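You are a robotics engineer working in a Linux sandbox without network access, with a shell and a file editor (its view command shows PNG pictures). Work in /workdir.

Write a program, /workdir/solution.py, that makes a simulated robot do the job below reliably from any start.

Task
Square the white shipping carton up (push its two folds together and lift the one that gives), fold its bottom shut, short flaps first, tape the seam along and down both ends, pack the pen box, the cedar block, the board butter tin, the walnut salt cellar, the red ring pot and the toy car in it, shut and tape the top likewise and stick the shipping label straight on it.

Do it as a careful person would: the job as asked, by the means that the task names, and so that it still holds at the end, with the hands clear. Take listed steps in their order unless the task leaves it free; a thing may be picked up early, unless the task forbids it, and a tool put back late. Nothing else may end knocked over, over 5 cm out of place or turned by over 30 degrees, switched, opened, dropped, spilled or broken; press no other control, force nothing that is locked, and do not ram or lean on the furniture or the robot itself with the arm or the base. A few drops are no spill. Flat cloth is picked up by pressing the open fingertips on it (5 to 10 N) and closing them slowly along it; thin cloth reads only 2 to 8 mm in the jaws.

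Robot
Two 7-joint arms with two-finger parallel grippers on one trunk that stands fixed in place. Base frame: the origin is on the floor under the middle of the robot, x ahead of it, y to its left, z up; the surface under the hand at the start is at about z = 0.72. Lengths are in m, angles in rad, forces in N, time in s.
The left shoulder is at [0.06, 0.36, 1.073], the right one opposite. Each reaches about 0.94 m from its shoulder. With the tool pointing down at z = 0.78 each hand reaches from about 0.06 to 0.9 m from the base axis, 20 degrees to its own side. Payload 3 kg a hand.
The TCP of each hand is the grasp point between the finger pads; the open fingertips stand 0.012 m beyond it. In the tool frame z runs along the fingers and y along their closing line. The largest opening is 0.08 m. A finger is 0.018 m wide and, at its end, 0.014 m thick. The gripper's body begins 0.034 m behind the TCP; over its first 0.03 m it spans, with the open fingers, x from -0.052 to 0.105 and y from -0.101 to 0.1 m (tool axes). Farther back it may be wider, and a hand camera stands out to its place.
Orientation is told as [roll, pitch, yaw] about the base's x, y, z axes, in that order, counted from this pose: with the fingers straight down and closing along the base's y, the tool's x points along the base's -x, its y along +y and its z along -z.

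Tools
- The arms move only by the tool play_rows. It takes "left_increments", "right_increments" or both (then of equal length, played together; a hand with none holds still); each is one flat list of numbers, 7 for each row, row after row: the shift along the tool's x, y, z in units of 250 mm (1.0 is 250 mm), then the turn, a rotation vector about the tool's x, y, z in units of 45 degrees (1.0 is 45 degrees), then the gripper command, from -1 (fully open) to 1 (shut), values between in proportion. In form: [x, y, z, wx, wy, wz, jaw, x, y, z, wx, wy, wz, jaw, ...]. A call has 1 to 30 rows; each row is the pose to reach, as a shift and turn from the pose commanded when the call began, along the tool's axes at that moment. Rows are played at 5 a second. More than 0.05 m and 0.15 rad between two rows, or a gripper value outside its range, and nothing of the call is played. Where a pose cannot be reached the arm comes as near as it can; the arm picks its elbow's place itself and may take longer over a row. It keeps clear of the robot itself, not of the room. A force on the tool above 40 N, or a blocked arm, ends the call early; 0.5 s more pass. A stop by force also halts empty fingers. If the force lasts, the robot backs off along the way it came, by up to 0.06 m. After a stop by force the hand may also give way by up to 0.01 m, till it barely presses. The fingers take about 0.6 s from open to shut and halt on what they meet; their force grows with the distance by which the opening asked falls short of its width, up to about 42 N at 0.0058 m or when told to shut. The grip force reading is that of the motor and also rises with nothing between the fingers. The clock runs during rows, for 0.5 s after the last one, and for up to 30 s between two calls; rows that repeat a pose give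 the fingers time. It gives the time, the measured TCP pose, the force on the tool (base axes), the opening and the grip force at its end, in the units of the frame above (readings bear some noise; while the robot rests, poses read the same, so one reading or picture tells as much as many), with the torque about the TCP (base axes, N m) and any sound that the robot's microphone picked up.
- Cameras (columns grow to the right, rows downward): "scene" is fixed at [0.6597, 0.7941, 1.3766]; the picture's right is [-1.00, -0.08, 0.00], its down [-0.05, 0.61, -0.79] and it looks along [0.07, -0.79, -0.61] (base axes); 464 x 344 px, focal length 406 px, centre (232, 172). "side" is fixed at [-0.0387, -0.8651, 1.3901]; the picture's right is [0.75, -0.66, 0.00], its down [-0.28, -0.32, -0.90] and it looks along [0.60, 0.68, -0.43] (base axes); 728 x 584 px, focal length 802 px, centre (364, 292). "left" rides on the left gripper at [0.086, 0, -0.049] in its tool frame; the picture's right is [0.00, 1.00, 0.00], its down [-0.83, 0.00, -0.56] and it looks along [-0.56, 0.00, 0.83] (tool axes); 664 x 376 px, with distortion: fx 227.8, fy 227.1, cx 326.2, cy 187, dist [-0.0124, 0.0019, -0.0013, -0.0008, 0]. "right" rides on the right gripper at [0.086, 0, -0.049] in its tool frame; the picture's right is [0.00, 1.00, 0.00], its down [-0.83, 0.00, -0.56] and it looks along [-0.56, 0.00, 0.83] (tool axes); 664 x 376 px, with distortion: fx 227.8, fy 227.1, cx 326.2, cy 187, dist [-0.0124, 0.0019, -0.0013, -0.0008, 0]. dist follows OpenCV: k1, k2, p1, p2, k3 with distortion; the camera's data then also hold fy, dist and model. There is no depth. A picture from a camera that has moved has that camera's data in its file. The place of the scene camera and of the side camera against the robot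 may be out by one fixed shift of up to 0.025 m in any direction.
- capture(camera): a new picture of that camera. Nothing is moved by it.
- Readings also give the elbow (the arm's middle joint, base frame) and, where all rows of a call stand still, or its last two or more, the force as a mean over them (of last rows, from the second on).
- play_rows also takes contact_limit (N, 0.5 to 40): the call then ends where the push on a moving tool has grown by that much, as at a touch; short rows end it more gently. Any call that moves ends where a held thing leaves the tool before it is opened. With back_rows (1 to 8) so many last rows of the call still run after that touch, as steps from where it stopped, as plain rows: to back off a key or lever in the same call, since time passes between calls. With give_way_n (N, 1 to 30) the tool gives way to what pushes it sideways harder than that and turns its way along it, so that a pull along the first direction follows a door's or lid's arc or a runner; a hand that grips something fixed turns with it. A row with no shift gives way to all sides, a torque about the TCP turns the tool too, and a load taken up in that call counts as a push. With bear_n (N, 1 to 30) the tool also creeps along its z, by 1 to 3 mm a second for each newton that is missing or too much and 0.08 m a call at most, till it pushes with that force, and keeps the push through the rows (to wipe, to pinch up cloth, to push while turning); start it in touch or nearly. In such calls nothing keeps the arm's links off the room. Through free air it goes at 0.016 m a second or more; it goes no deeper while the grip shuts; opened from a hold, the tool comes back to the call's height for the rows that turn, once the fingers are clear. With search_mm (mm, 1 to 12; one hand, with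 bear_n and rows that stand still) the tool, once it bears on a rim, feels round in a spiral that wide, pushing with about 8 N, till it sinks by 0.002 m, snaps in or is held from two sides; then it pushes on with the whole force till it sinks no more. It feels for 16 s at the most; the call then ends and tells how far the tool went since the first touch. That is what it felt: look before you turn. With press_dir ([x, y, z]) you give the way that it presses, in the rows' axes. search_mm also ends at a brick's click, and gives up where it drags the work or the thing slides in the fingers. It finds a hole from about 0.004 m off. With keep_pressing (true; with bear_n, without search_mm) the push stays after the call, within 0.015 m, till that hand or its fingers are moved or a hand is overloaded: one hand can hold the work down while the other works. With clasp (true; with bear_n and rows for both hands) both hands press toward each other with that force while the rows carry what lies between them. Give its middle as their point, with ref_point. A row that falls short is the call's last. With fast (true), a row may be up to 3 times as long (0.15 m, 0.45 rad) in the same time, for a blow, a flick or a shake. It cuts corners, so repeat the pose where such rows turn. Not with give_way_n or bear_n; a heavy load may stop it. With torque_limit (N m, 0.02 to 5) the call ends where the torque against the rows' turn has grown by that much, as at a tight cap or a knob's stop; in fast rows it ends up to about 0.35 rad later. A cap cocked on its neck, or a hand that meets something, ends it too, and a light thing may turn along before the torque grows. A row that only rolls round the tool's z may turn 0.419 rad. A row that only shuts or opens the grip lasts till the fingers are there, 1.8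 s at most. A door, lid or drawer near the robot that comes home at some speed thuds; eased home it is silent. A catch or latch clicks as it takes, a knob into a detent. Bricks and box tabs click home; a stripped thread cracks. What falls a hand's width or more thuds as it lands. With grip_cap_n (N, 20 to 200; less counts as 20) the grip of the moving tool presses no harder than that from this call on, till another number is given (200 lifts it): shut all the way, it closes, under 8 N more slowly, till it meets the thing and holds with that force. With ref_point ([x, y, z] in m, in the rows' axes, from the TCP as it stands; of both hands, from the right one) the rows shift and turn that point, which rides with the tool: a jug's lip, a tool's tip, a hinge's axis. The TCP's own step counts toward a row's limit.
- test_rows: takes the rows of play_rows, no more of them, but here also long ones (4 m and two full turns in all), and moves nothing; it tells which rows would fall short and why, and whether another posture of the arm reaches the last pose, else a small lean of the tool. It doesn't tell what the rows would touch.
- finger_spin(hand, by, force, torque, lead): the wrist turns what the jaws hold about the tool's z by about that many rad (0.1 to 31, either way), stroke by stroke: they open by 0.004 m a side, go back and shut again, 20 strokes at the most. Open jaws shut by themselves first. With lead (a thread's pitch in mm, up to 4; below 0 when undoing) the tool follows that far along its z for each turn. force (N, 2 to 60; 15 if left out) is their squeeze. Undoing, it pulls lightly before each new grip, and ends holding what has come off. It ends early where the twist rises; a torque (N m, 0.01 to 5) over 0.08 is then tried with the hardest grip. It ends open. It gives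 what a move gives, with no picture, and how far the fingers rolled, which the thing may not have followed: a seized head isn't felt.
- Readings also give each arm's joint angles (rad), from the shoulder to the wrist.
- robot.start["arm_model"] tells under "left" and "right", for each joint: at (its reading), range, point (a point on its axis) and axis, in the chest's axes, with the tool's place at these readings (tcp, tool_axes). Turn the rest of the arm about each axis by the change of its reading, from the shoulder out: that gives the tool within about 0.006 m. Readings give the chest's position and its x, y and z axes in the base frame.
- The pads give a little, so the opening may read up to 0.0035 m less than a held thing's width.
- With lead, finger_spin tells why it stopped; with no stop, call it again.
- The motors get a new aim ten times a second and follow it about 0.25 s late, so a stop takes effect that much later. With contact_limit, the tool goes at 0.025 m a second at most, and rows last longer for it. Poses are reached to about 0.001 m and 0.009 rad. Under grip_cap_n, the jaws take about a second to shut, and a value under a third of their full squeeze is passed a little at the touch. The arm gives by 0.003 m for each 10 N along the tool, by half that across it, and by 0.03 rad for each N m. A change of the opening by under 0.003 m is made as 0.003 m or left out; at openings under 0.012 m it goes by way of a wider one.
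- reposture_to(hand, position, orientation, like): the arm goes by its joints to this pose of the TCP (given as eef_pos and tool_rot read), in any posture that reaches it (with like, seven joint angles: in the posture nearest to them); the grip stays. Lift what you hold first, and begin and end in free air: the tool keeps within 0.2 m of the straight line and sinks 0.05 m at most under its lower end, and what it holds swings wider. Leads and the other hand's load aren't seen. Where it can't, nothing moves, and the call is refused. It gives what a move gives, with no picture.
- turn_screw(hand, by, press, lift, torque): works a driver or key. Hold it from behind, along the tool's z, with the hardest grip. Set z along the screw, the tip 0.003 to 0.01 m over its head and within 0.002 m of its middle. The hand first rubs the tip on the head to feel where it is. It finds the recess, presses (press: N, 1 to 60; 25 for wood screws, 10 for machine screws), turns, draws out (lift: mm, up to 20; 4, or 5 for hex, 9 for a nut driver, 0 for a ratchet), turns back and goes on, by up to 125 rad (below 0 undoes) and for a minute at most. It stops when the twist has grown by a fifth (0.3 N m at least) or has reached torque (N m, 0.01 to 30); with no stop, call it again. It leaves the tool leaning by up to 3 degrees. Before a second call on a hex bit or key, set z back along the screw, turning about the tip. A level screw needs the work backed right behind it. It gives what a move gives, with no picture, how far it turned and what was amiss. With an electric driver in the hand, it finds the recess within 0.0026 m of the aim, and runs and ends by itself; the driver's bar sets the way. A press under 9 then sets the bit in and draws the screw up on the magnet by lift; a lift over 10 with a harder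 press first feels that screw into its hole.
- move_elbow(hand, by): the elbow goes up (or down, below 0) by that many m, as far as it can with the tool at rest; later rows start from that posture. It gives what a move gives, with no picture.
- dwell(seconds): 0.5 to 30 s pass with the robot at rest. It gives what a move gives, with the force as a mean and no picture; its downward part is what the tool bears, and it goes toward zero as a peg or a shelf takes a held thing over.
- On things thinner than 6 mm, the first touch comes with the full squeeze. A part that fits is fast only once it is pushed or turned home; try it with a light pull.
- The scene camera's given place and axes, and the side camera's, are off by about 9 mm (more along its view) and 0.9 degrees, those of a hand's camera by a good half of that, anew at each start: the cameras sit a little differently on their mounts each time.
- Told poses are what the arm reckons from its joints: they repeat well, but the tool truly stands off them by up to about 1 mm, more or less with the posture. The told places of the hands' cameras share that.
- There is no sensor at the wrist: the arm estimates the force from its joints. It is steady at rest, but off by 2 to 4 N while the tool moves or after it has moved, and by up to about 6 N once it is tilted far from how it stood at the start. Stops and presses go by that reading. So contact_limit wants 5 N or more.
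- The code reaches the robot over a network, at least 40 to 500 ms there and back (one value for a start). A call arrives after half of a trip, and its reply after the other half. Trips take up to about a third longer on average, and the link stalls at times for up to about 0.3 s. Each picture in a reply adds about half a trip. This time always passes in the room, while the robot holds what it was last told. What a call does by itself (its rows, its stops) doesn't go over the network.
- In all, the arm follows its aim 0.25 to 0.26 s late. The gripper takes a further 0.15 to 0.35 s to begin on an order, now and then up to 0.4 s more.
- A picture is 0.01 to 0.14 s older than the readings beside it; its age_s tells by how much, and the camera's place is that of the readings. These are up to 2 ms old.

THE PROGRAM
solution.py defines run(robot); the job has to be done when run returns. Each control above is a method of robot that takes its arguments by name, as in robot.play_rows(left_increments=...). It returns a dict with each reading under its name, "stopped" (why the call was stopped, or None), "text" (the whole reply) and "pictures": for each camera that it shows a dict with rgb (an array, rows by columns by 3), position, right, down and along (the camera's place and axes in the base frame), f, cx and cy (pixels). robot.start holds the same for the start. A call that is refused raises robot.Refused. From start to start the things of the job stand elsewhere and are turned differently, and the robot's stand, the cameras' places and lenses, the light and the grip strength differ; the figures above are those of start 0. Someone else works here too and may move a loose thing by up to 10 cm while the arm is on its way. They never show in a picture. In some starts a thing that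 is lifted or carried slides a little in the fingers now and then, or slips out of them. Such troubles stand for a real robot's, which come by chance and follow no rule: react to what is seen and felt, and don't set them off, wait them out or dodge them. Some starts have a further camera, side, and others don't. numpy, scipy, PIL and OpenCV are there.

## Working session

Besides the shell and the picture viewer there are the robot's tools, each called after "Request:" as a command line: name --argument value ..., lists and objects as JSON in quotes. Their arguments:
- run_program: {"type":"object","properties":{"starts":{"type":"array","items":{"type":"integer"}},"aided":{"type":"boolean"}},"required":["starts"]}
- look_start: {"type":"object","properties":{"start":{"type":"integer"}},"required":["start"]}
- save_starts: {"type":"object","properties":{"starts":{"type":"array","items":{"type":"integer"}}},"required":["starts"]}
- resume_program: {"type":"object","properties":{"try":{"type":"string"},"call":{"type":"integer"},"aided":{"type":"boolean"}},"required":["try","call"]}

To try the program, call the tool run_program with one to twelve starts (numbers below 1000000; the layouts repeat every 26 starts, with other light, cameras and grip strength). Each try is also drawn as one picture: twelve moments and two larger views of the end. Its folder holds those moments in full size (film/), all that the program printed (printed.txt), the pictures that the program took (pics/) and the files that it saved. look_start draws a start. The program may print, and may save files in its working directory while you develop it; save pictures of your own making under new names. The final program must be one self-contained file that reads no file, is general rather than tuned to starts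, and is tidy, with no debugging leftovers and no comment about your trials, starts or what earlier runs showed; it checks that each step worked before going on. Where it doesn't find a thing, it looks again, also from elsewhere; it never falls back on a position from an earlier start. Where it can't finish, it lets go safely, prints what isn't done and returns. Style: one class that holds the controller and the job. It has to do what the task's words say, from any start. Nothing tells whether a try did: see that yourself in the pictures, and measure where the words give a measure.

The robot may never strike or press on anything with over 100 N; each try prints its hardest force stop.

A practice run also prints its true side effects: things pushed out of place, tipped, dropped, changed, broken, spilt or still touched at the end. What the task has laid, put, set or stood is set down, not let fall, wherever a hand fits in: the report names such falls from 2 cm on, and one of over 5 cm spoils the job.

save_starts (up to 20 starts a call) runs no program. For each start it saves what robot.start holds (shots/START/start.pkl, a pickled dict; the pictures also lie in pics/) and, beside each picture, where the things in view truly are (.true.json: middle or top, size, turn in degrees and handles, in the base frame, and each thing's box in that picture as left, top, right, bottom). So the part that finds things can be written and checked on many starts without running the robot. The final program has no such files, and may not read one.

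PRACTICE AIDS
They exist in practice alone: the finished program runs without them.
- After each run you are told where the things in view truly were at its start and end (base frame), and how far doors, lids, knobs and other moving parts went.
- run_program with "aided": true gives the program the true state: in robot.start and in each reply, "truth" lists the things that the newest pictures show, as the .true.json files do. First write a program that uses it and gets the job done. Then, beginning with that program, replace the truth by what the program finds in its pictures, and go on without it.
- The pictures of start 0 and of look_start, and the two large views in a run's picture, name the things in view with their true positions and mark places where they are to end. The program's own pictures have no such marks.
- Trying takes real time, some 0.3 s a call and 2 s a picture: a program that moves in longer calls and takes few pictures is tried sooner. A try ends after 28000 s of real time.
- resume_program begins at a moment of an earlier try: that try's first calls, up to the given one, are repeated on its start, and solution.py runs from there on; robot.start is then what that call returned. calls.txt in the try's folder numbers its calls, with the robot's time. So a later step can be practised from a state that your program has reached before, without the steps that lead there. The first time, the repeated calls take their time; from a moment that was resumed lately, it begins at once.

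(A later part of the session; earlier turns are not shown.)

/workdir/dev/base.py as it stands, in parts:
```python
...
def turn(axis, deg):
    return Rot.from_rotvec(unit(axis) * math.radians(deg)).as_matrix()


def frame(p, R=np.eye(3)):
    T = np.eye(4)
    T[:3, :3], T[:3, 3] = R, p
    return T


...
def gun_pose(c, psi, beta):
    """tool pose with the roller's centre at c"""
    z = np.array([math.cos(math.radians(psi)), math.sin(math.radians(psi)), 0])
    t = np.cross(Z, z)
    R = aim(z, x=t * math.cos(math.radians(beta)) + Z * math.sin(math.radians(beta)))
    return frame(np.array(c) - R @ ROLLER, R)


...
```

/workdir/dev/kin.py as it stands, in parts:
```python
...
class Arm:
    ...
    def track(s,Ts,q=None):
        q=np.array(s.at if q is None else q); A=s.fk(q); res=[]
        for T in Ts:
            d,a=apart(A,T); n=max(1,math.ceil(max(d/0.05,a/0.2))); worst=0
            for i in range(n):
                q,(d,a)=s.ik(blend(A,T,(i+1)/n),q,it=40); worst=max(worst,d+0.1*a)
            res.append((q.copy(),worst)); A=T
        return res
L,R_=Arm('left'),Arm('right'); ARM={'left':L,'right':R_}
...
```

```bash
cd /workdir; cat dev/base.py; cat dev/e10.py; cat dev/e11.py; cat dev/e12.py
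```

```text
import math
import numpy as np
import cv2
from scipy.spatial.transform import Rotation as Rot

DOWN = np.diag([-1.0, 1.0, -1.0])
X, Y, Z = np.eye(3)
HANDS = ("left", "right")


def unit(v):
    v = np.asarray(v, float)
    return v / np.linalg.norm(v)


def turn(axis, deg):
    return Rot.from_rotvec(unit(axis) * math.radians(deg)).as_matrix()


def frame(p, R=np.eye(3)):
    T = np.eye(4)
    T[:3, :3], T[:3, 3] = R, p
    return T


def aim(z, x=None, y=None):
    z = unit(z)
    if x is not None:
        y = unit(np.cross(z, x))
    else:
        y = unit(np.asarray(y, float) - z * np.dot(y, z))
    return np.column_stack([np.cross(y, z), y, z])


def blend(A, B, t):
    w = Rot.from_matrix(A[:3, :3].T @ B[:3, :3]).as_rotvec()
    return frame(A[:3, 3] + t * (B[:3, 3] - A[:3, 3]), A[:3, :3] @ Rot.from_rotvec(w * t).as_matrix())


def apart(A, B):
    return np.linalg.norm(A[:3, 3] - B[:3, 3]), Rot.from_matrix(A[:3, :3].T @ B[:3, :3]).magnitude()


class Base:
    def __init__(self, robot):
        self.robot = robot
        self.last = robot.start
        self.cmd = {h: self.pose(h) for h in HANDS}
        self.jaw = {h: self.last[h + "_finger_gap"] for h in HANDS}

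    def pose(self, h):
        return frame(self.last[h + "_eef_pos"], Rot.from_euler("xyz", self.last[h + "_tool_rot"]).as_matrix() @ DOWN)

    def force(self, h):
        return np.array(self.last[h + "_wrist_force"])

    def gap(self, h):
        return self.last[h + "_finger_gap"]

    def note(self, r):
        self.last = {**self.last, **r}
        return r

    def play(self, paths, jaws=None, **opts):
        n = max(len(p) for p in paths.values())
        jaws = jaws or {}
        r = None
        for i in range(0, n, 30):
            args, ends = {}, {}
            for h, path in paths.items():
                self.jaw[h] = jaws.get(h, self.jaw[h])
                part = [path[min(k, len(path) - 1)] for k in range(i, min(n, i + 30))]
                inv = np.linalg.inv(self.cmd[h])
                rows = []
                for T in part:
                    D = inv @ T
                    rows += [*(D[:3, 3] / 0.25), *(Rot.from_matrix(D[:3, :3]).as_rotvec() / (math.pi / 4)),
                             float(np.clip(1 - self.jaw[h] / 0.04, -1, 1))]
                args[h + "_increments"], ends[h] = [float(v) for v in rows], part[-1]
            r = self.note(self.robot.play_rows(**args, **opts))
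            head = r["text"].split("time_s")[0].strip()
            tail = [l for l in r["text"].split("\n") if l and not l.startswith(("left", "right", "chest", "time_s", "stops so far", "stopped"))]
            if tail: print("   TEXT", tail)
            for h in paths:
                self.cmd[h] = self.pose(h) if r["stopped"] else ends[h]
            if r["stopped"]:
                print("STOP", r["stopped"][:90])
                return r["stopped"]
        return None

    def go(self, step=0.04, twist=0.13, jaws=None, opts={}, **goals):
        goals = {h: g if isinstance(g, list) else [g] for h, g in goals.items()}
        legs = max(len(g) for g in goals.values())
        paths = {h: [] for h in goals}
        at = {h: self.cmd[h] for h in goals}
        for k in range(legs):
            to = {h: g[min(k, len(g) - 1)] for h, g in goals.items()}
            n = max(1, *(math.ceil(max(d / step, a / twist)) for d, a in (apart(at[h], to[h]) for h in goals)))
            for h in goals:
                paths[h] += [blend(at[h], to[h], (i + 1) / n) for i in range(n)]
            at = to
        return self.play(paths, jaws, **opts)

    def grip(self, opts={}, **jaws):
        return self.play({h: [self.cmd[h]] for h in jaws}, jaws, **opts)

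    def shot(self, cam):
        r = self.note(self.robot.capture(camera=cam))
        return r["pictures"][cam]

    def say(self, tag=""):
        s = f"[{self.last['time_s']:.1f}] {tag}"
        for h in HANDS:
            d, a = apart(self.cmd[h], self.pose(h))
            s += f" | {h[0]} p={np.round(self.pose(h)[:3,3],3).tolist()} e={d*1000:.1f}/{a:.3f} F={np.round(self.force(h),1).tolist()} g={self.gap(h):.4f}"
        print(s)

    def things(self):
        return {t["name"].replace("white shipping carton", "C"): t for t in self.last.get("truth", [])}

    def truth(self, *keys):
        out = []
        for n, t in self.things().items():
            if n == "C inside":
                out.append(f"in {t['top']}")
            elif "now" in t:
                out.append(f"{''.join(w[0] for w in n.split()[1:]) if 'flap' in n else n[2:4]+'W'}={t['now']:.0f}")
            elif n == "C" or any(k in n for k in keys):
                out.append(f"{n} {t['centre']} yaw {t.get('yaw')} tilt {t.get('tilt')}")
        print("   T:", "; ".join(sorted(out)))


def cam_pose(at, look, up):
    """tool pose whose camera stands at `at` and looks at `look`"""
    al = unit(np.array(look) - np.array(at))
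    rt = unit(np.cross(al, up)); dn = np.cross(al, rt)
    C = frame(at, np.column_stack([rt, dn, al]))
    Ct = frame([0.086, 0, -0.049], np.column_stack([[0, 1, 0], [-0.8267, 0, -0.5626], [-0.5626, 0, 0.8267]]))
    return C @ np.linalg.inv(Ct)


ROLLER = np.array([-0.1745, -0.0335, 0.0])


def gun_pose(c, psi, beta):
    """tool pose with the roller's centre at c"""
    z = np.array([math.cos(math.radians(psi)), math.sin(math.radians(psi)), 0])
    t = np.cross(Z, z)
    R = aim(z, x=t * math.cos(math.radians(beta)) + Z * math.sin(math.radians(beta)))
    return frame(np.array(c) - R @ ROLLER, R)


def rpy(R):
    return [float(v) for v in Rot.from_matrix(R @ DOWN.T).as_euler("xyz")]


def repose(b, h, T, like=None):
    kw = dict(like=[float(v) for v in like]) if like is not None else {}
    r = b.note(b.robot.reposture_to(hand=h, position=[float(v) for v in T[:3, 3]], orientation=rpy(T[:3, :3]), **kw))
    b.cmd[h] = b.pose(h) if r["stopped"] else T
    print("repose", h, r["stopped"], b.last[h + "_joint angles"], np.round(apart(T, b.pose(h)), 4))


def clasp_pose(side, c, half, roll, gam, yaw=0):
    R = turn(Z, yaw) @ turn(Y, roll) @ aim([0, -side, 0.], x=Z) @ turn(Y, -gam)
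    g = math.radians(gam)
    off = 0.012 * math.cos(g) + 0.007 * abs(math.sin(g))
    return frame(np.array(c) + turn(Z, yaw) @ (side * Y * (half + off)), R)
def run(robot):
    b = Base(robot)
    def st(t='',cam='side'):
        b.say(t); b.shot(cam); b.truth('tape')
    c=np.array([0.6865,-0.1215,0.907]); u=turn(Z,-20)@X; v=turn(Z,-20)@Y
    def up(T,h): return frame(T[:3,3]+Z*h,T[:3,:3])
    K=frame([0,0,0],turn(Y,-17))
    G=frame([0.737,-0.467,0.749],DOWN)@K
    b.go(right=up(G,0.05),jaws=dict(right=0.05))
    b.go(right=G,step=0.01); b.say('at'); b.grip(right=0,opts=dict(grip_cap_n=200)); b.grip(right=0)
    b.go(right=[up(G,0.02)],step=0.004); b.go(right=[up(G,0.25)],step=0.02); st('gun')
    def Q(uu,h,beta): return gun_pose(c+uu*u+h*Z,70,beta)@K
    b.go(right=[frame([0.72,-0.40,1.12],turn(Z,30)@turn(Y,-20)@turn(X,45)@DOWN)@K,Q(0.17,0.05,92),Q(0.16,-0.05,95)],twist=0.1); st('pre')
    print(b.last['right_joint angles'])
    for uu in (0.145,0.14,0.137,0.134,0.131):
        b.go(right=Q(uu,-0.05,95),step=0.003); b.say(uu)
    st('touch','scene')
    for h in (-0.04,-0.025,-0.01,0.0):
        b.go(right=Q(0.131,h,95),step=0.003); b.say(h)
    st('up','scene')
    def C(a,r=0.008): return Q(0.123+r*math.cos(math.radians(a)),0.002+r*math.sin(math.radians(a)),95-a*15/90)
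    b.go(right=[C(a) for a in (0,20,45,70,90)],step=0.003); st('corner','scene')
    for uu in (0.11,0.09,0.07,0.05):
        b.go(right=Q(uu,0.010,80),step=0.004); b.say(uu)
    st('top','scene'); b.shot('side'); b.shot('left')
def run(robot):
    b = Base(robot); b.jaw['right']=0
    def st(t='',cam='side'):
        b.say(t); b.shot(cam); b.truth('tape')
    c=np.array([0.6865,-0.1215,0.907]); u=turn(Z,-20)@X; v=turn(Z,-20)@Y
    K=frame([0,0,0],turn(Y,-17))
    def Q(uu,h,beta): return gun_pose(c+uu*u+h*Z,70,beta)@K
    def s(t): print(t,np.round(b.force('right')@np.array([u,v,Z]).T,1),b.gap('right'),np.round(apart(b.cmd['right'],b.pose('right')),4),b.last['right_wrist_torque'])
    for uu,h in ((0.128,-0.05),(0.128,-0.04),(0.125,-0.04),(0.125,-0.03),(0.121,-0.03),(0.121,-0.02)):
        b.go(right=Q(uu,h,95),step=0.003); s((uu,h))
    b.go(right=Q(0.15,-0.02,95),step=0.01); s('off'); st('off','scene')
    b.go(right=Q(0.15,-0.05,115),step=0.01); s('off'); print(b.last['right_joint angles'])
    for uu,h in ((0.135,-0.05),(0.131,-0.05),(0.131,-0.04),(0.128,-0.04),(0.128,-0.03),(0.124,-0.03),(0.124,-0.02)):
        b.go(right=Q(uu,h,115),step=0.003); s((uu,h))
    st('end','scene')
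def run(robot):
    b = Base(robot); b.jaw['right']=0
    def st(t='',cam='side'):
        b.say(t); b.shot(cam); b.truth('tape')
    def up(T,h): return frame(T[:3,3]+Z*h,T[:3,:3])
    c=np.array([0.6865,-0.1215,0.907]); u=turn(Z,-20)@X; v=turn(Z,-20)@Y
    K=frame([0,0,0],turn(Y,-17))
    def Q(uu,h,beta): return gun_pose(c+uu*u+h*Z,70,beta)@K
    def s(t): print(t,np.round(b.force('right')@np.array([u,v,Z]).T,1),b.gap('right'),np.round(apart(b.cmd['right'],b.pose('right')),4),b.last['right_wrist_torque'])
    b.cmd['right']=Q(0.05,0.010,80)
    b.go(left=up(b.cmd['left'],0.03),step=0.01); st('lifted')
    H=frame(c+0.068*v+0.0*u+Z*0.0095,turn(u,-40)@aim(-Z,x=v))
    b.go(left=[frame(b.cmd['left'][:3,3]+0.1*v+Z*0.03,b.cmd['left'][:3,:3]),frame(H[:3,3]+0.06*v+Z*0.04,H[:3,:3]),up(H,0.02)],jaws=dict(left=0.06))
    b.go(left=H,step=0.005); st('H2')
    b.go(right=Q(-0.04,0.010,60),step=0.01); s('mid')
    b.go(right=Q(-0.12,0.010,45),step=0.01); s('near'); st('near','scene')
    def C(a,r=0.008): return Q(-0.12-r*math.sin(math.radians(a))-0.003*a/90,0.002+r*math.cos(math.radians(a)),45-a*30/90)
    b.go(right=[C(a) for a in (0,20,45,70,90)],step=0.003); s('corner'); st('corner'); print(b.last['right_joint angles'])
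    for h in (-0.015,-0.035,-0.055):
        b.go(right=Q(-0.13,h,15),step=0.004); s(h)
    st('down')
    for be in (25,35,45,55):
        b.go(right=Q(-0.13,-0.055,be),twist=0.04); s(be)
    st('tilt')
```

```bash
cd /workdir; cat runs/025_start9/printed.txt; python3 mont.py -w 3 runs/025_start9/pics/24[148]*.png runs/025_start9/pics/25*.png runs/025_start9/pics/26*.png; cat mont.py; cat dev/kin.py; cat dev/cam.py
```

```text
[284.2] lifted | l p=[0.611, -0.094, 0.949] e=3.8/0.002 F=[-0.9, -1.6, 0.7] g=0.0396 | r p=[0.736, -0.14, 1.098] e=3.6/0.005 F=[-1.4, 1.0, 4.1] g=0.0220
   T: C [0.656, -0.203, 0.856] yaw -20.0 tilt 90; baW=90; bbf=90; fbf=90; in [0.686, -0.122, 0.901]; lbf=90; leW=90; rbf=90; red tape gun [0.757, -0.147, 1.069] yaw -16.0 tilt 91
[290.0] H2 | l p=[0.71, -0.057, 0.924] e=7.1/0.006 F=[-3.9, 0.6, 18.1] g=0.0597 | r p=[0.735, -0.14, 1.098] e=3.7/0.003 F=[-0.8, -0.4, 5.6] g=0.0220
   T: C [0.656, -0.203, 0.856] yaw -20.0 tilt 90; baW=90; bbf=90; fbf=90; in [0.686, -0.121, 0.901]; lbf=90; leW=90; rbf=90; red tape gun [0.757, -0.147, 1.069] yaw -16.0 tilt 91
   TEXT ['heard: rip, rip']
mid [0.3 0.  4.1] 0.022 [0.0018 0.0142] [-0.46, -0.32, -0.19]
   TEXT ['heard: rip, rip']
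near [-2.4 -0.1  4.4] 0.0221 [0.0014 0.0081] [-0.63, -0.2, -0.19]
[297.2] near | l p=[0.71, -0.057, 0.924] e=7.1/0.006 F=[-3.7, 0.2, 17.7] g=0.0597 | r p=[0.479, -0.047, 1.065] e=1.4/0.008 F=[-2.3, 0.7, 4.4] g=0.0221
   T: C [0.656, -0.203, 0.856] yaw -20.0 tilt 90; baW=90; bbf=90; fbf=90; in [0.686, -0.121, 0.901]; lbf=90; leW=90; rbf=90; red tape gun [0.513, -0.059, 1.055] yaw -19.0 tilt 90
corner [-5.4 -1.4  2.6] 0.022 [0.0019 0.0112] [-0.57, -0.3, -0.13]
[305.8] corner | l p=[0.71, -0.057, 0.924] e=7.1/0.006 F=[-3.1, -0.1, 18.3] g=0.0597 | r p=[0.412, -0.021, 0.987] e=1.9/0.011 F=[-5.6, 0.5, 2.6] g=0.0220
   T: C [0.656, -0.203, 0.856] yaw -20.0 tilt 90; baW=90; bbf=90; fbf=90; in [0.686, -0.121, 0.901]; lbf=90; leW=90; rbf=90; red tape gun [0.446, -0.033, 0.996] yaw -20.0 tilt 90
[0.426, -0.119, 0.269, 2.798, 2.862, 1.059, -1.176]
-0.015 [-8.7  0.6  4.8] 0.0237 [0.004 0.024] [-0.71, -0.64, -0.09]
-0.035 [-18.1   0.1   9.5] 0.0254 [0.007  0.0418] [-0.95, -0.94, -0.18]
-0.055 [-20.8  -0.4  13.2] 0.0272 [0.0089 0.0694] [-1.1, -1.7, -0.13]
[310.9] down | l p=[0.713, -0.056, 0.923] e=7.7/0.015 F=[8.2, -4.9, 14.4] g=0.0585 | r p=[0.407, -0.019, 0.934] e=8.9/0.069 F=[-19.7, 6.7, 13.2] g=0.0272
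   T: C [0.663, -0.203, 0.856] yaw -19.0 tilt 90; baW=90; bbf=90; fbf=90; in [0.691, -0.121, 0.901]; lbf=90; leW=90; rbf=90; red tape gun [0.436, -0.029, 0.954] yaw -20.0 tilt 90
25 [-4.3 -0.8  8.7] 0.0291 [0.0042 0.0638] [-0.98, -1.38, -0.44]
   TEXT ['heard: rip']
35 [-3.   0.4  7.4] 0.0302 [0.0044 0.0601] [-0.92, -1.52, -0.46]
45 [-2.7 -0.2 11.1] 0.0316 [0.0056 0.0729] [-0.91, -1.96, -0.44]
   TEXT ['heard: rip']
55 [-3.8 -0.3 14.9] 0.0337 [0.008  0.0851] [-1.37, -2.12, -0.55]
[317.2] tilt | l p=[0.714, -0.055, 0.924] e=8.8/0.013 F=[9.8, -2.9, 16.6] g=0.0573 | r p=[0.497, -0.051, 1.022] e=8.0/0.085 F=[-3.7, 1.0, 14.9] g=0.0337
   T: C [0.679, -0.204, 0.856] yaw -15.0 tilt 90; baW=90; bbf=90; fbf=90; in [0.702, -0.12, 0.901]; lbf=90; leW=90; rbf=90; red tape gun [0.536, -0.065, 1.023] yaw -18.0 tilt 91
(2184, 1168)
#!/usr/bin/env python3
"""mont.py [-s scale] [-w cols] [-c x0,y0,x1,y1] files... -> v/m.png"""
import sys,argparse,glob,os
from PIL import Image, ImageDraw
ap=argparse.ArgumentParser(); ap.add_argument('-s',type=float,default=1); ap.add_argument('-w',type=int,default=3); ap.add_argument('-c',default=None); ap.add_argument('-o',default='/workdir/v/m.png'); ap.add_argument('-g',type=float,default=1.0); ap.add_argument('f',nargs='+')
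a=ap.parse_args()
ims=[]
for f in a.f:
    im=Image.open(f).convert('RGB')
    if a.c: im=im.crop(tuple(int(v) for v in a.c.split(',')))
    if a.g!=1: im=im.point(lambda v:int(255*(v/255)**a.g))
    im=im.resize((int(im.width*a.s),int(im.height*a.s)),Image.LANCZOS)
    ImageDraw.Draw(im).text((4,4),f.replace('/workdir/','').replace('runs/','').replace('pics/',''),fill=(255,255,0))
    ims.append(im)
w=max(i.width for i in ims); h=max(i.height for i in ims)
W=min(a.w,len(ims)); H=(len(ims)+W-1)//W
M=Image.new('RGB',(w*W,h*H))
for k,im in enumerate(ims): M.paste(im,(w*(k%W),h*(k//W)))
M.save(a.o); print(M.size)
import pickle, numpy as np, math
from scipy.spatial.transform import Rotation as Rot
from base import *
S=pickle.load(open('/workdir/shots/9/start.pkl','rb'))
AM=S['arm_model']; CH=np.array([0,0,1.073])
def rod(a,t):
    K=np.array([[0,-a[2],a[1]],[a[2],0,-a[0]],[-a[1],a[0],0]])
    return np.eye(3)+math.sin(t)*K+(1-math.cos(t))*K@K
class Arm:
    def __init__(s,h):
        m=AM[h]; s.h=h
        s.at=np.array(m['at']); s.lo,s.hi=np.array(m['range']).T
        s.pt=np.array(m['point'])+CH; s.ax=np.array([unit(a) for a in m['axis']])
        s.T0=frame(np.array(m['tcp'])+CH,Rot.from_matrix(np.array(m['tool_axes']).T).as_matrix())
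    def fk(s,q,full=False):
        R=np.eye(3); p=np.zeros(3); P=[];A=[]
        for i in range(7):
            P.append(R@s.pt[i]+p); A.append(R@s.ax[i])
            Ri=rod(s.ax[i],q[i]-s.at[i]); p=p+R@(s.pt[i]-Ri@s.pt[i]); R=R@Ri
        T=frame(p,R)@s.T0
        return (T,np.array(P),np.array(A)) if full else T
    def ik(s,T,q=None,it=150,margin=0.03):
        q=np.array(s.at if q is None else q,float)
        for k in range(it):
            F,P,A=s.fk(q,True)
            e=np.r_[T[:3,3]-F[:3,3],0.3*Rot.from_matrix(T[:3,:3]@F[:3,:3].T).as_rotvec()]
            if np.linalg.norm(e)<3e-4 and k>8: break
            J=np.vstack([np.cross(A,F[:3,3]-P).T,0.3*A.T])
            Ji=J.T@np.linalg.inv(J@J.T+1e-3*np.eye(6)*min(1,np.linalg.norm(e)*10+0.01))
            mid=(s.lo+s.hi)/2; u=(q-mid)/((s.hi-s.lo)/2)
            d=Ji@e+(np.eye(7)-Ji@J)@(-0.15*u**5)*(k<it*0.6)
            d*=min(1,0.25/np.abs(d).max())
            q=np.clip(q+d,s.lo+margin,s.hi-margin)
        F=s.fk(q); return q,apart(F,T)
    def best(s,T,n=12,seed=0):
        r=np.random.default_rng(seed); out=[]
        for k in range(n):
            q,(d,a)=s.ik(T,s.at if k==0 else np.clip(s.at+r.normal(0,0.9,7),s.lo,s.hi))
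            if d<0.002 and a<0.02: out.append((min((q-s.lo).min(),(s.hi-q).min()),q))
        return sorted(out,key=lambda x:np.linalg.norm(x[1]-s.at))
    def track(s,Ts,q=None):
        q=np.array(s.at if q is None else q); A=s.fk(q); res=[]
        for T in Ts:
            d,a=apart(A,T); n=max(1,math.ceil(max(d/0.05,a/0.2))); worst=0
            for i in range(n):
                q,(d,a)=s.ik(blend(A,T,(i+1)/n),q,it=40); worst=max(worst,d+0.1*a)
            res.append((q.copy(),worst)); A=T
        return res
L,R_=Arm('left'),Arm('right'); ARM={'left':L,'right':R_}
if __name__=='__main__':
    print(R_.fk([-0.147, 0.74, -0.12, 1.344, 0.035, 1.255, -0.262]).round(3))
    head=np.array([0.62+0.032,-0.25+0.176,0.95])
    for T in [cam_pose(head+[-0.015,0.02,0.13],head+[-0.01,0,0],-Y),cam_pose(head+[-0.015,0.08,0.10],head+[-0.01,0,0],Y),cam_pose(head+[-0.015,0.08,0.10],head+[-0.01,0,0],-Y)]:
        print(T.round(2), L.track([T]))
import json, numpy as np, cv2
def load(f):
    f=f.replace('.png','').replace('.json','')
    c=json.load(open(f+'.json')); c['rgb']=cv2.imread(f+'.png')[...,::-1].copy()
    for k in ('position','right','down','along'): c[k]=np.array(c[k],float)
    return c
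def KD(c):
    return np.array([[c['f'],0,c['cx']],[0,c.get('fy',c['f']),c['cy']],[0,0,1.]]),np.array(c.get('dist',[0,0,0,0,0]),float)
def ray(c,u,v):
    K,D=KD(c); x,y=cv2.undistortPoints(np.array([[[u,v]]],float),K,D)[0,0]
    d=c['along']+x*c['right']+y*c['down']; return d/np.linalg.norm(d)
def proj(c,P):
    K,D=KD(c); P=np.atleast_2d(np.array(P,float))-c['position']
    Q=np.stack([P@c['right'],P@c['down'],P@c['along']],1)
    return cv2.projectPoints(Q,np.zeros(3),np.zeros(3),K,D)[0][:,0]
def onz(c,u,v,z):
    d=ray(c,u,v); return c['position']+d*(z-c['position'][2])/d[2]
def tri(*obs):
    A=np.zeros((3,3)); b=np.zeros(3)
    for c,u,v in obs:
        d=ray(c,u,v); M=np.eye(3)-np.outer(d,d); A+=M; b+=M@c['position']
    P=np.linalg.solve(A,b)
    return P.round(4),[round(float(np.linalg.norm(proj(c,P)[0]-[u,v])),1) for c,u,v in obs]
def ortho(c,o,ex,ey,w,h,res):
    u,v=np.meshgrid(np.arange(int(w/res))*res,np.arange(int(h/res))*res)
    P=np.array(o)+u[...,None]*np.array(ex)+v[...,None]*np.array(ey)
    uv=proj(c,P.reshape(-1,3)).reshape(*u.shape,2).astype(np.float32)
    return cv2.remap(c['rgb'],uv[...,0],uv[...,1],cv2.INTER_CUBIC)
```

View /workdir/v/m.png

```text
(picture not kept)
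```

```bash
cd /workdir; python3 mont.py -w 2 -s 3 -c 170,170,500,380 -g 0.7 runs/025_start9/pics/244_side.png runs/025_start9/pics/251_side.png runs/025_start9/pics/255_side.png runs/025_start9/pics/261_side.png
```

```text
(1980, 1260)
```

View /workdir/v/m.png

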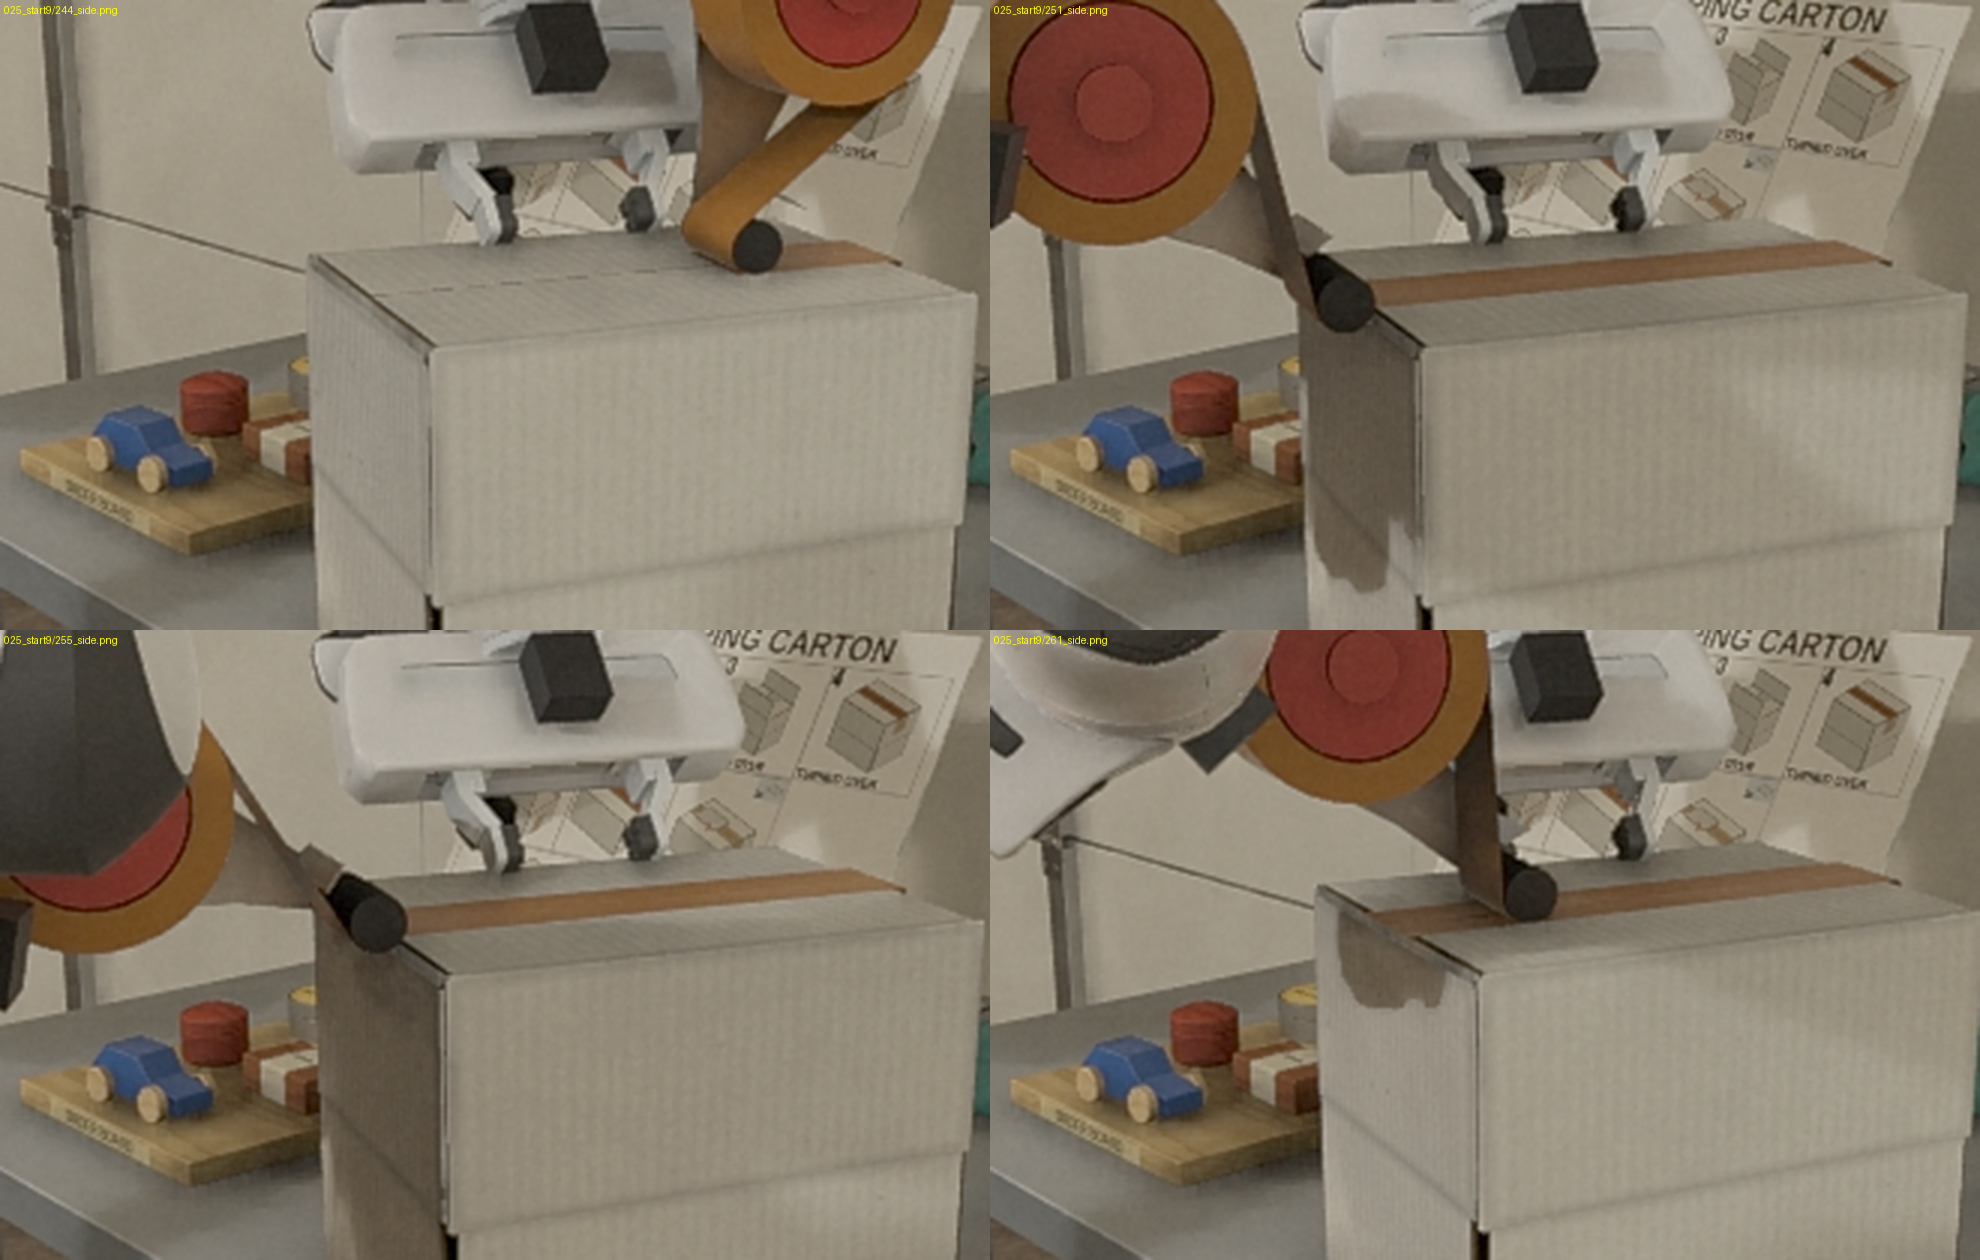

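```bash
cd /workdir
cat > dev/k20.py <<'E'
from kin import *
K=frame([0,0,0],turn(Y,-17))
def path(c,psi,bf,bn):
    u=turn(Z,psi-90)@X
    Q=lambda uu,h,be: gun_pose(np.array(c)+uu*u+h*Z,psi,be)@K
    return [Q(.15,.03,bf),Q(.15,-.06,bf),Q(.12,-.06,bf),Q(.125,0.01,bf),Q(.1,.01,80),Q(0,.01,60),Q(-.13,.01,40),Q(-.14,0,bn),Q(-.13,-.06,bn),Q(-.16,-.06,bn)]
for psi in (40,55,70,90):
  for c in ((.68,-.12),(.68,-.04),(.72,-.12)):
    for z in (.907,.824):
      for bf,bn in ((95,15),(110,0)):
        P=path((*c,z),psi,bf,bn)
        best=None
        for m,q in R_.best(P[5],8):
            a=R_.track(P[5::-1],q); b=R_.track(P[5:],q)
            res=a[::-1]+b[1:]
            w=max(r[1] for r in res); mg=min(min((r[0]-R_.lo).min(),(R_.hi-r[0]).min()) for r in res)
            k=(round(w,3),-mg)
            if best is None or k<best[0]: best=(k,res)
        if best: print(psi,c,z,bf,bn,'err',best[0][0],'marg %.2f'%-best[0][1],best[1][1][0].round(1),best[1][8][0].round(1))
E
cd dev; time python3 k20.py
```

```text
40 (0.68, -0.12) 0.907 95 15 err 0.004 marg 0.03 [-0.7  1.1  0.8  1.4 -2.  -0.5 -2.1] [ 0.3  0.5  0.7  2.3 -2.6  1.2 -1.8]
40 (0.68, -0.12) 0.907 110 0 err 0.082 marg 0.03 [-0.5  1.3  0.7  0.8 -2.4 -0.5 -1.4] [ 0.6  0.6  0.4  2.3 -2.6  1.4 -1.9]
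40 (0.68, -0.12) 0.824 95 15 err 0.136 marg 0.03 [-2.3 -1.   2.1  1.8  2.4  1.2  1.1] [-0.8 -1.7  1.8  1.9  2.8  0.1  1. ]
40 (0.68, -0.12) 0.824 110 0 err 0.207 marg 0.03 [-2.5 -1.1  2.2  1.7  2.4  1.3  1.4] [-0.8 -1.7  1.8  1.8  2.8 -0.   1. ]
40 (0.68, -0.04) 0.907 95 15 err 0.0 marg 0.09 [-0.7  1.2  1.1  1.5 -1.8 -0.2 -2.4] [ 0.6  0.6  0.5  2.1 -2.5  1.2 -1.8]
40 (0.68, -0.04) 0.907 110 0 err 0.039 marg 0.03 [-0.4  1.2  0.7  1.  -2.2 -0.5 -1.5] [ 0.8  0.7  0.2  2.  -2.5  1.3 -2. ]
40 (0.72, -0.12) 0.907 95 15 err 0.053 marg 0.03 [-0.5  1.2  0.6  0.9 -2.2 -0.5 -1.7] [ 0.3  0.5  0.6  2.2 -2.7  1.2 -1.8]
40 (0.72, -0.12) 0.907 110 0 err 0.107 marg 0.03 [-0.3  1.3  0.2  0.6 -1.9 -0.5 -1.4] [ 0.6  0.6  0.3  2.2 -2.7  1.3 -1.9]
40 (0.72, -0.12) 0.824 95 15 err 0.022 marg 0.03 [-0.5  1.3  0.7  0.9 -2.1 -0.5 -1.9] [ 0.6  0.7  0.2  2.1 -2.7  1.2 -1.6]
40 (0.72, -0.12) 0.824 110 0 err 0.096 marg 0.03 [-0.3  1.4  0.2  0.6 -1.8 -0.5 -1.6] [ 1.   0.8 -0.   2.  -2.6  1.3 -1.7]
55 (0.68, -0.12) 0.907 95 15 err 0.091 marg 0.03 [-2.4 -1.   2.   1.6  2.3  1.4  1.3] [-0.6 -1.7  1.9  2.4  2.8  0.6  0.4]
55 (0.68, -0.12) 0.907 110 0 err 0.121 marg 0.03 [-0.1  0.8  0.   1.3  1.5  1.   1.5] [-0.6  1.4  1.1  2.5  2.7  1.3 -2.7]
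55 (0.68, -0.12) 0.824 95 15 err 0.104 marg 0.03 [-0.1  0.8  0.2  1.5  1.7  0.9  1. ] [-0.6  1.4  1.   2.5  2.7  1.2 -2.4]
55 (0.68, -0.12) 0.824 110 0 err 0.088 marg 0.03 [-0.1  1.   0.1  1.2  1.5  1.   1.3] [-0.4  1.4  0.9  2.4  2.6  1.4 -2.6]
55 (0.68, -0.04) 0.907 95 15 err 0.065 marg 0.03 [-2.3 -1.   2.1  1.5  2.3  1.3  1.3] [-0.6 -1.7  1.8  2.2  2.8  0.4  0.5]
55 (0.68, -0.04) 0.907 110 0 err 0.122 marg 0.03 [-2.5 -1.1  2.2  1.3  2.3  1.4  1.6] [-0.6 -1.7  1.8  2.1  2.8  0.3  0.3]
55 (0.68, -0.04) 0.824 95 15 err 0.098 marg 0.03 [-0.1  1.4  0.3  0.6 -1.9 -0.5 -1.8] [ 0.9  0.6  0.1  2.3 -2.8  1.3 -1.4]
55 (0.68, -0.04) 0.824 110 0 err 0.116 marg 0.03 [-0.1  1.4  0.1  0.6 -1.7 -0.5 -1.6] [ 1.3  0.8 -0.2  2.2 -2.7  1.4 -1.5]
55 (0.72, -0.12) 0.907 95 15 err 0.09 marg 0.03 [-2.5 -1.1  2.1  1.4  2.3  1.4  1.4] [-0.7 -1.7  1.9  2.4  2.8  0.7  0.3]
55 (0.72, -0.12) 0.907 110 0 err 0.106 marg 0.03 [-0.1  1.   0.1  1.   1.5  1.   1.6] [-0.6  1.3  1.1  2.4  2.8  1.2 -2.6]
55 (0.72, -0.12) 0.824 95 15 err 0.081 marg 0.03 [-0.1  0.9  0.2  1.3  1.6  0.8  1.1] [-0.6  1.3  1.1  2.4  2.8  1.1 -2.4]
55 (0.72, -0.12) 0.824 110 0 err 0.068 marg 0.03 [-0.1  1.2  0.1  0.9  1.4  1.   1.5] [-0.5  1.4  0.9  2.3  2.6  1.3 -2.5]
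70 (0.68, -0.12) 0.907 95 15 err 0.022 marg 0.03 [-0.3  0.9  0.6  1.2  1.   0.9  1.3] [-0.2  0.2  0.8  2.8  2.8  1.2 -1.4]
70 (0.68, -0.12) 0.907 110 0 err 0.022 marg 0.03 [-0.1  1.2  0.4  0.7  1.   1.2  1.7] [-0.6  0.8  1.   2.7  2.6  1.3 -2.1]
70 (0.68, -0.12) 0.824 95 15 err 0.0 marg 0.15 [-0.3  1.1  0.5  1.2  1.1  0.9  1.2] [-0.6  0.9  0.9  2.6  2.5  1.1 -1.9]
70 (0.68, -0.12) 0.824 110 0 err 0.001 marg 0.21 [-0.2  1.5  0.9  0.5  0.5  1.1  1.8] [-0.5  1.1  0.8  2.6  2.4  1.3 -2.3]
70 (0.68, -0.04) 0.907 95 15 err 0.054 marg 0.03 [0.1 0.9 0.1 1.2 1.4 1.  1.3] [-0.3  0.4  1.   2.6  2.8  1.1 -1.6]
70 (0.68, -0.04) 0.907 110 0 err 0.036 marg 0.04 [-2.8 -1.4  2.2  0.6  2.3  1.4  1.8] [-0.5  1.1  1.1  2.6  2.7  1.1 -2.4]
70 (0.68, -0.04) 0.824 95 15 err 0.033 marg 0.03 [0.1 1.  0.2 1.1 1.4 1.  1.2] [-0.4  1.   1.   2.5  2.7  1.1 -2.1]
70 (0.68, -0.04) 0.824 110 0 err 0.029 marg 0.05 [-0.1  1.4  0.7  0.6  0.7  1.   1.7] [-0.3  1.2  0.9  2.4  2.5  1.3 -2.3]
70 (0.72, -0.12) 0.907 95 15 err 0.006 marg 0.03 [0.  1.1 0.  0.9 1.4 1.1 1.4] [ 0.3  0.2  0.3  2.7  2.8  1.2 -1.3]
70 (0.72, -0.12) 0.907 110 0 err 0.034 marg 0.03 [-0.2  1.5  1.2  0.4  0.1  1.1  2. ] [ 0.   0.4  0.5  2.7  2.7  1.4 -1.7]
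70 (0.72, -0.12) 0.824 95 15 err 0.0 marg 0.20 [-0.1  1.2  0.4  0.8  1.   1.   1.4] [-0.6  0.9  0.9  2.6  2.5  1.1 -1.9]
70 (0.72, -0.12) 0.824 110 0 err 0.04 marg 0.12 [-0.3  1.6  1.2  0.7  0.1  1.   1.8] [-0.2  0.8  0.6  2.5  2.5  1.4 -2. ]
90 (0.68, -0.12) 0.907 95 15 err 0.024 marg 0.08 [0.  1.4 0.2 0.3 1.1 1.5 1.6] [ 0.5  0.1 -0.3  2.9  2.   1.4 -1.1]
90 (0.68, -0.12) 0.907 110 0 err 0.068 marg 0.08 [-0.2  1.5  1.2  0.5  0.1  1.3  1.9] [ 0.2  0.3 -0.   2.8  2.   1.6 -1.6]
90 (0.68, -0.12) 0.824 95 15 err 0.022 marg 0.17 [0.  1.5 0.3 0.3 1.  1.4 1.5] [ 0.2  0.4 -0.   2.7  2.   1.5 -1.3]
90 (0.68, -0.12) 0.824 110 0 err 0.071 marg 0.12 [-0.1  1.6  1.2  0.4  0.1  1.3  1.8] [ 0.3  0.6 -0.1  2.7  2.   1.7 -1.7]
90 (0.68, -0.04) 0.907 95 15 err 0.031 marg 0.25 [-0.1  1.4  1.1  0.6  0.2  1.1  1.7] [-0.9  0.6  1.3  2.7  2.2  0.9 -1.5]
90 (0.68, -0.04) 0.907 110 0 err 0.075 marg 0.06 [-0.1  1.5  1.2  0.5  0.   1.2  1.9] [ 0.3  0.3  0.1  2.8  2.3  1.5 -1.6]
90 (0.68, -0.04) 0.824 95 15 err 0.028 marg 0.14 [-0.1  1.6  1.2  0.4  0.1  1.2  1.6] [ 0.5  0.4 -0.   2.7  2.3  1.5 -1.3]
90 (0.68, -0.04) 0.824 110 0 err 0.079 marg 0.14 [-0.1  1.6  1.2  0.5  0.1  1.1  1.8] [ 0.   0.7  0.3  2.6  2.2  1.5 -1.8]
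90 (0.72, -0.12) 0.907 95 15 err 0.058 marg 0.19 [-0.2  1.4  1.2  0.6  0.1  1.2  1.7] [ 0.2  0.1  0.   2.8  2.   1.4 -1.1]
90 (0.72, -0.12) 0.907 110 0 err 0.103 marg 0.09 [-0.2  1.5  1.2  0.5  0.1  1.2  1.9] [ 0.1  0.3  0.   2.7  2.   1.5 -1.5]
90 (0.72, -0.12) 0.824 95 15 err 0.057 marg 0.12 [-0.1  1.6  1.2  0.3  0.1  1.3  1.6] [ 0.1  0.4  0.1  2.6  2.   1.4 -1.3]
90 (0.72, -0.12) 0.824 110 0 err 0.108 marg 0.17 [-0.3  1.6  1.2  0.6  0.1  1.1  1.8] [ 0.2  0.7 -0.1  2.6  2.   1.7 -1.6]
real	0m27.957s
user	0m28.000s
sys	0m0.076s
```

```bash
cd /workdir; sed -n '185,262p' runs/025_start9/calls.txt | cut -c1-110 | tail -32
```

```text
185 282.5 s play_rows
186 282.6 s capture
187 282.7 s capture
188 282.8 s capture
189 284.2 s play_rows
190 284.2 s capture
191 288.4 s play_rows
192 290.0 s play_rows
193 290.0 s capture
194 293.8 s play_rows
195 297.2 s play_rows
196 297.2 s capture
197 303.8 s play_rows
198 305.8 s play_rows
199 305.8 s capture
200 307.4 s play_rows
201 309.2 s play_rows
202 310.9 s play_rows
203 311.0 s capture
204 312.6 s play_rows
205 314.1 s play_rows
206 315.7 s play_rows
207 317.2 s play_rows
208 317.3 s capture
```

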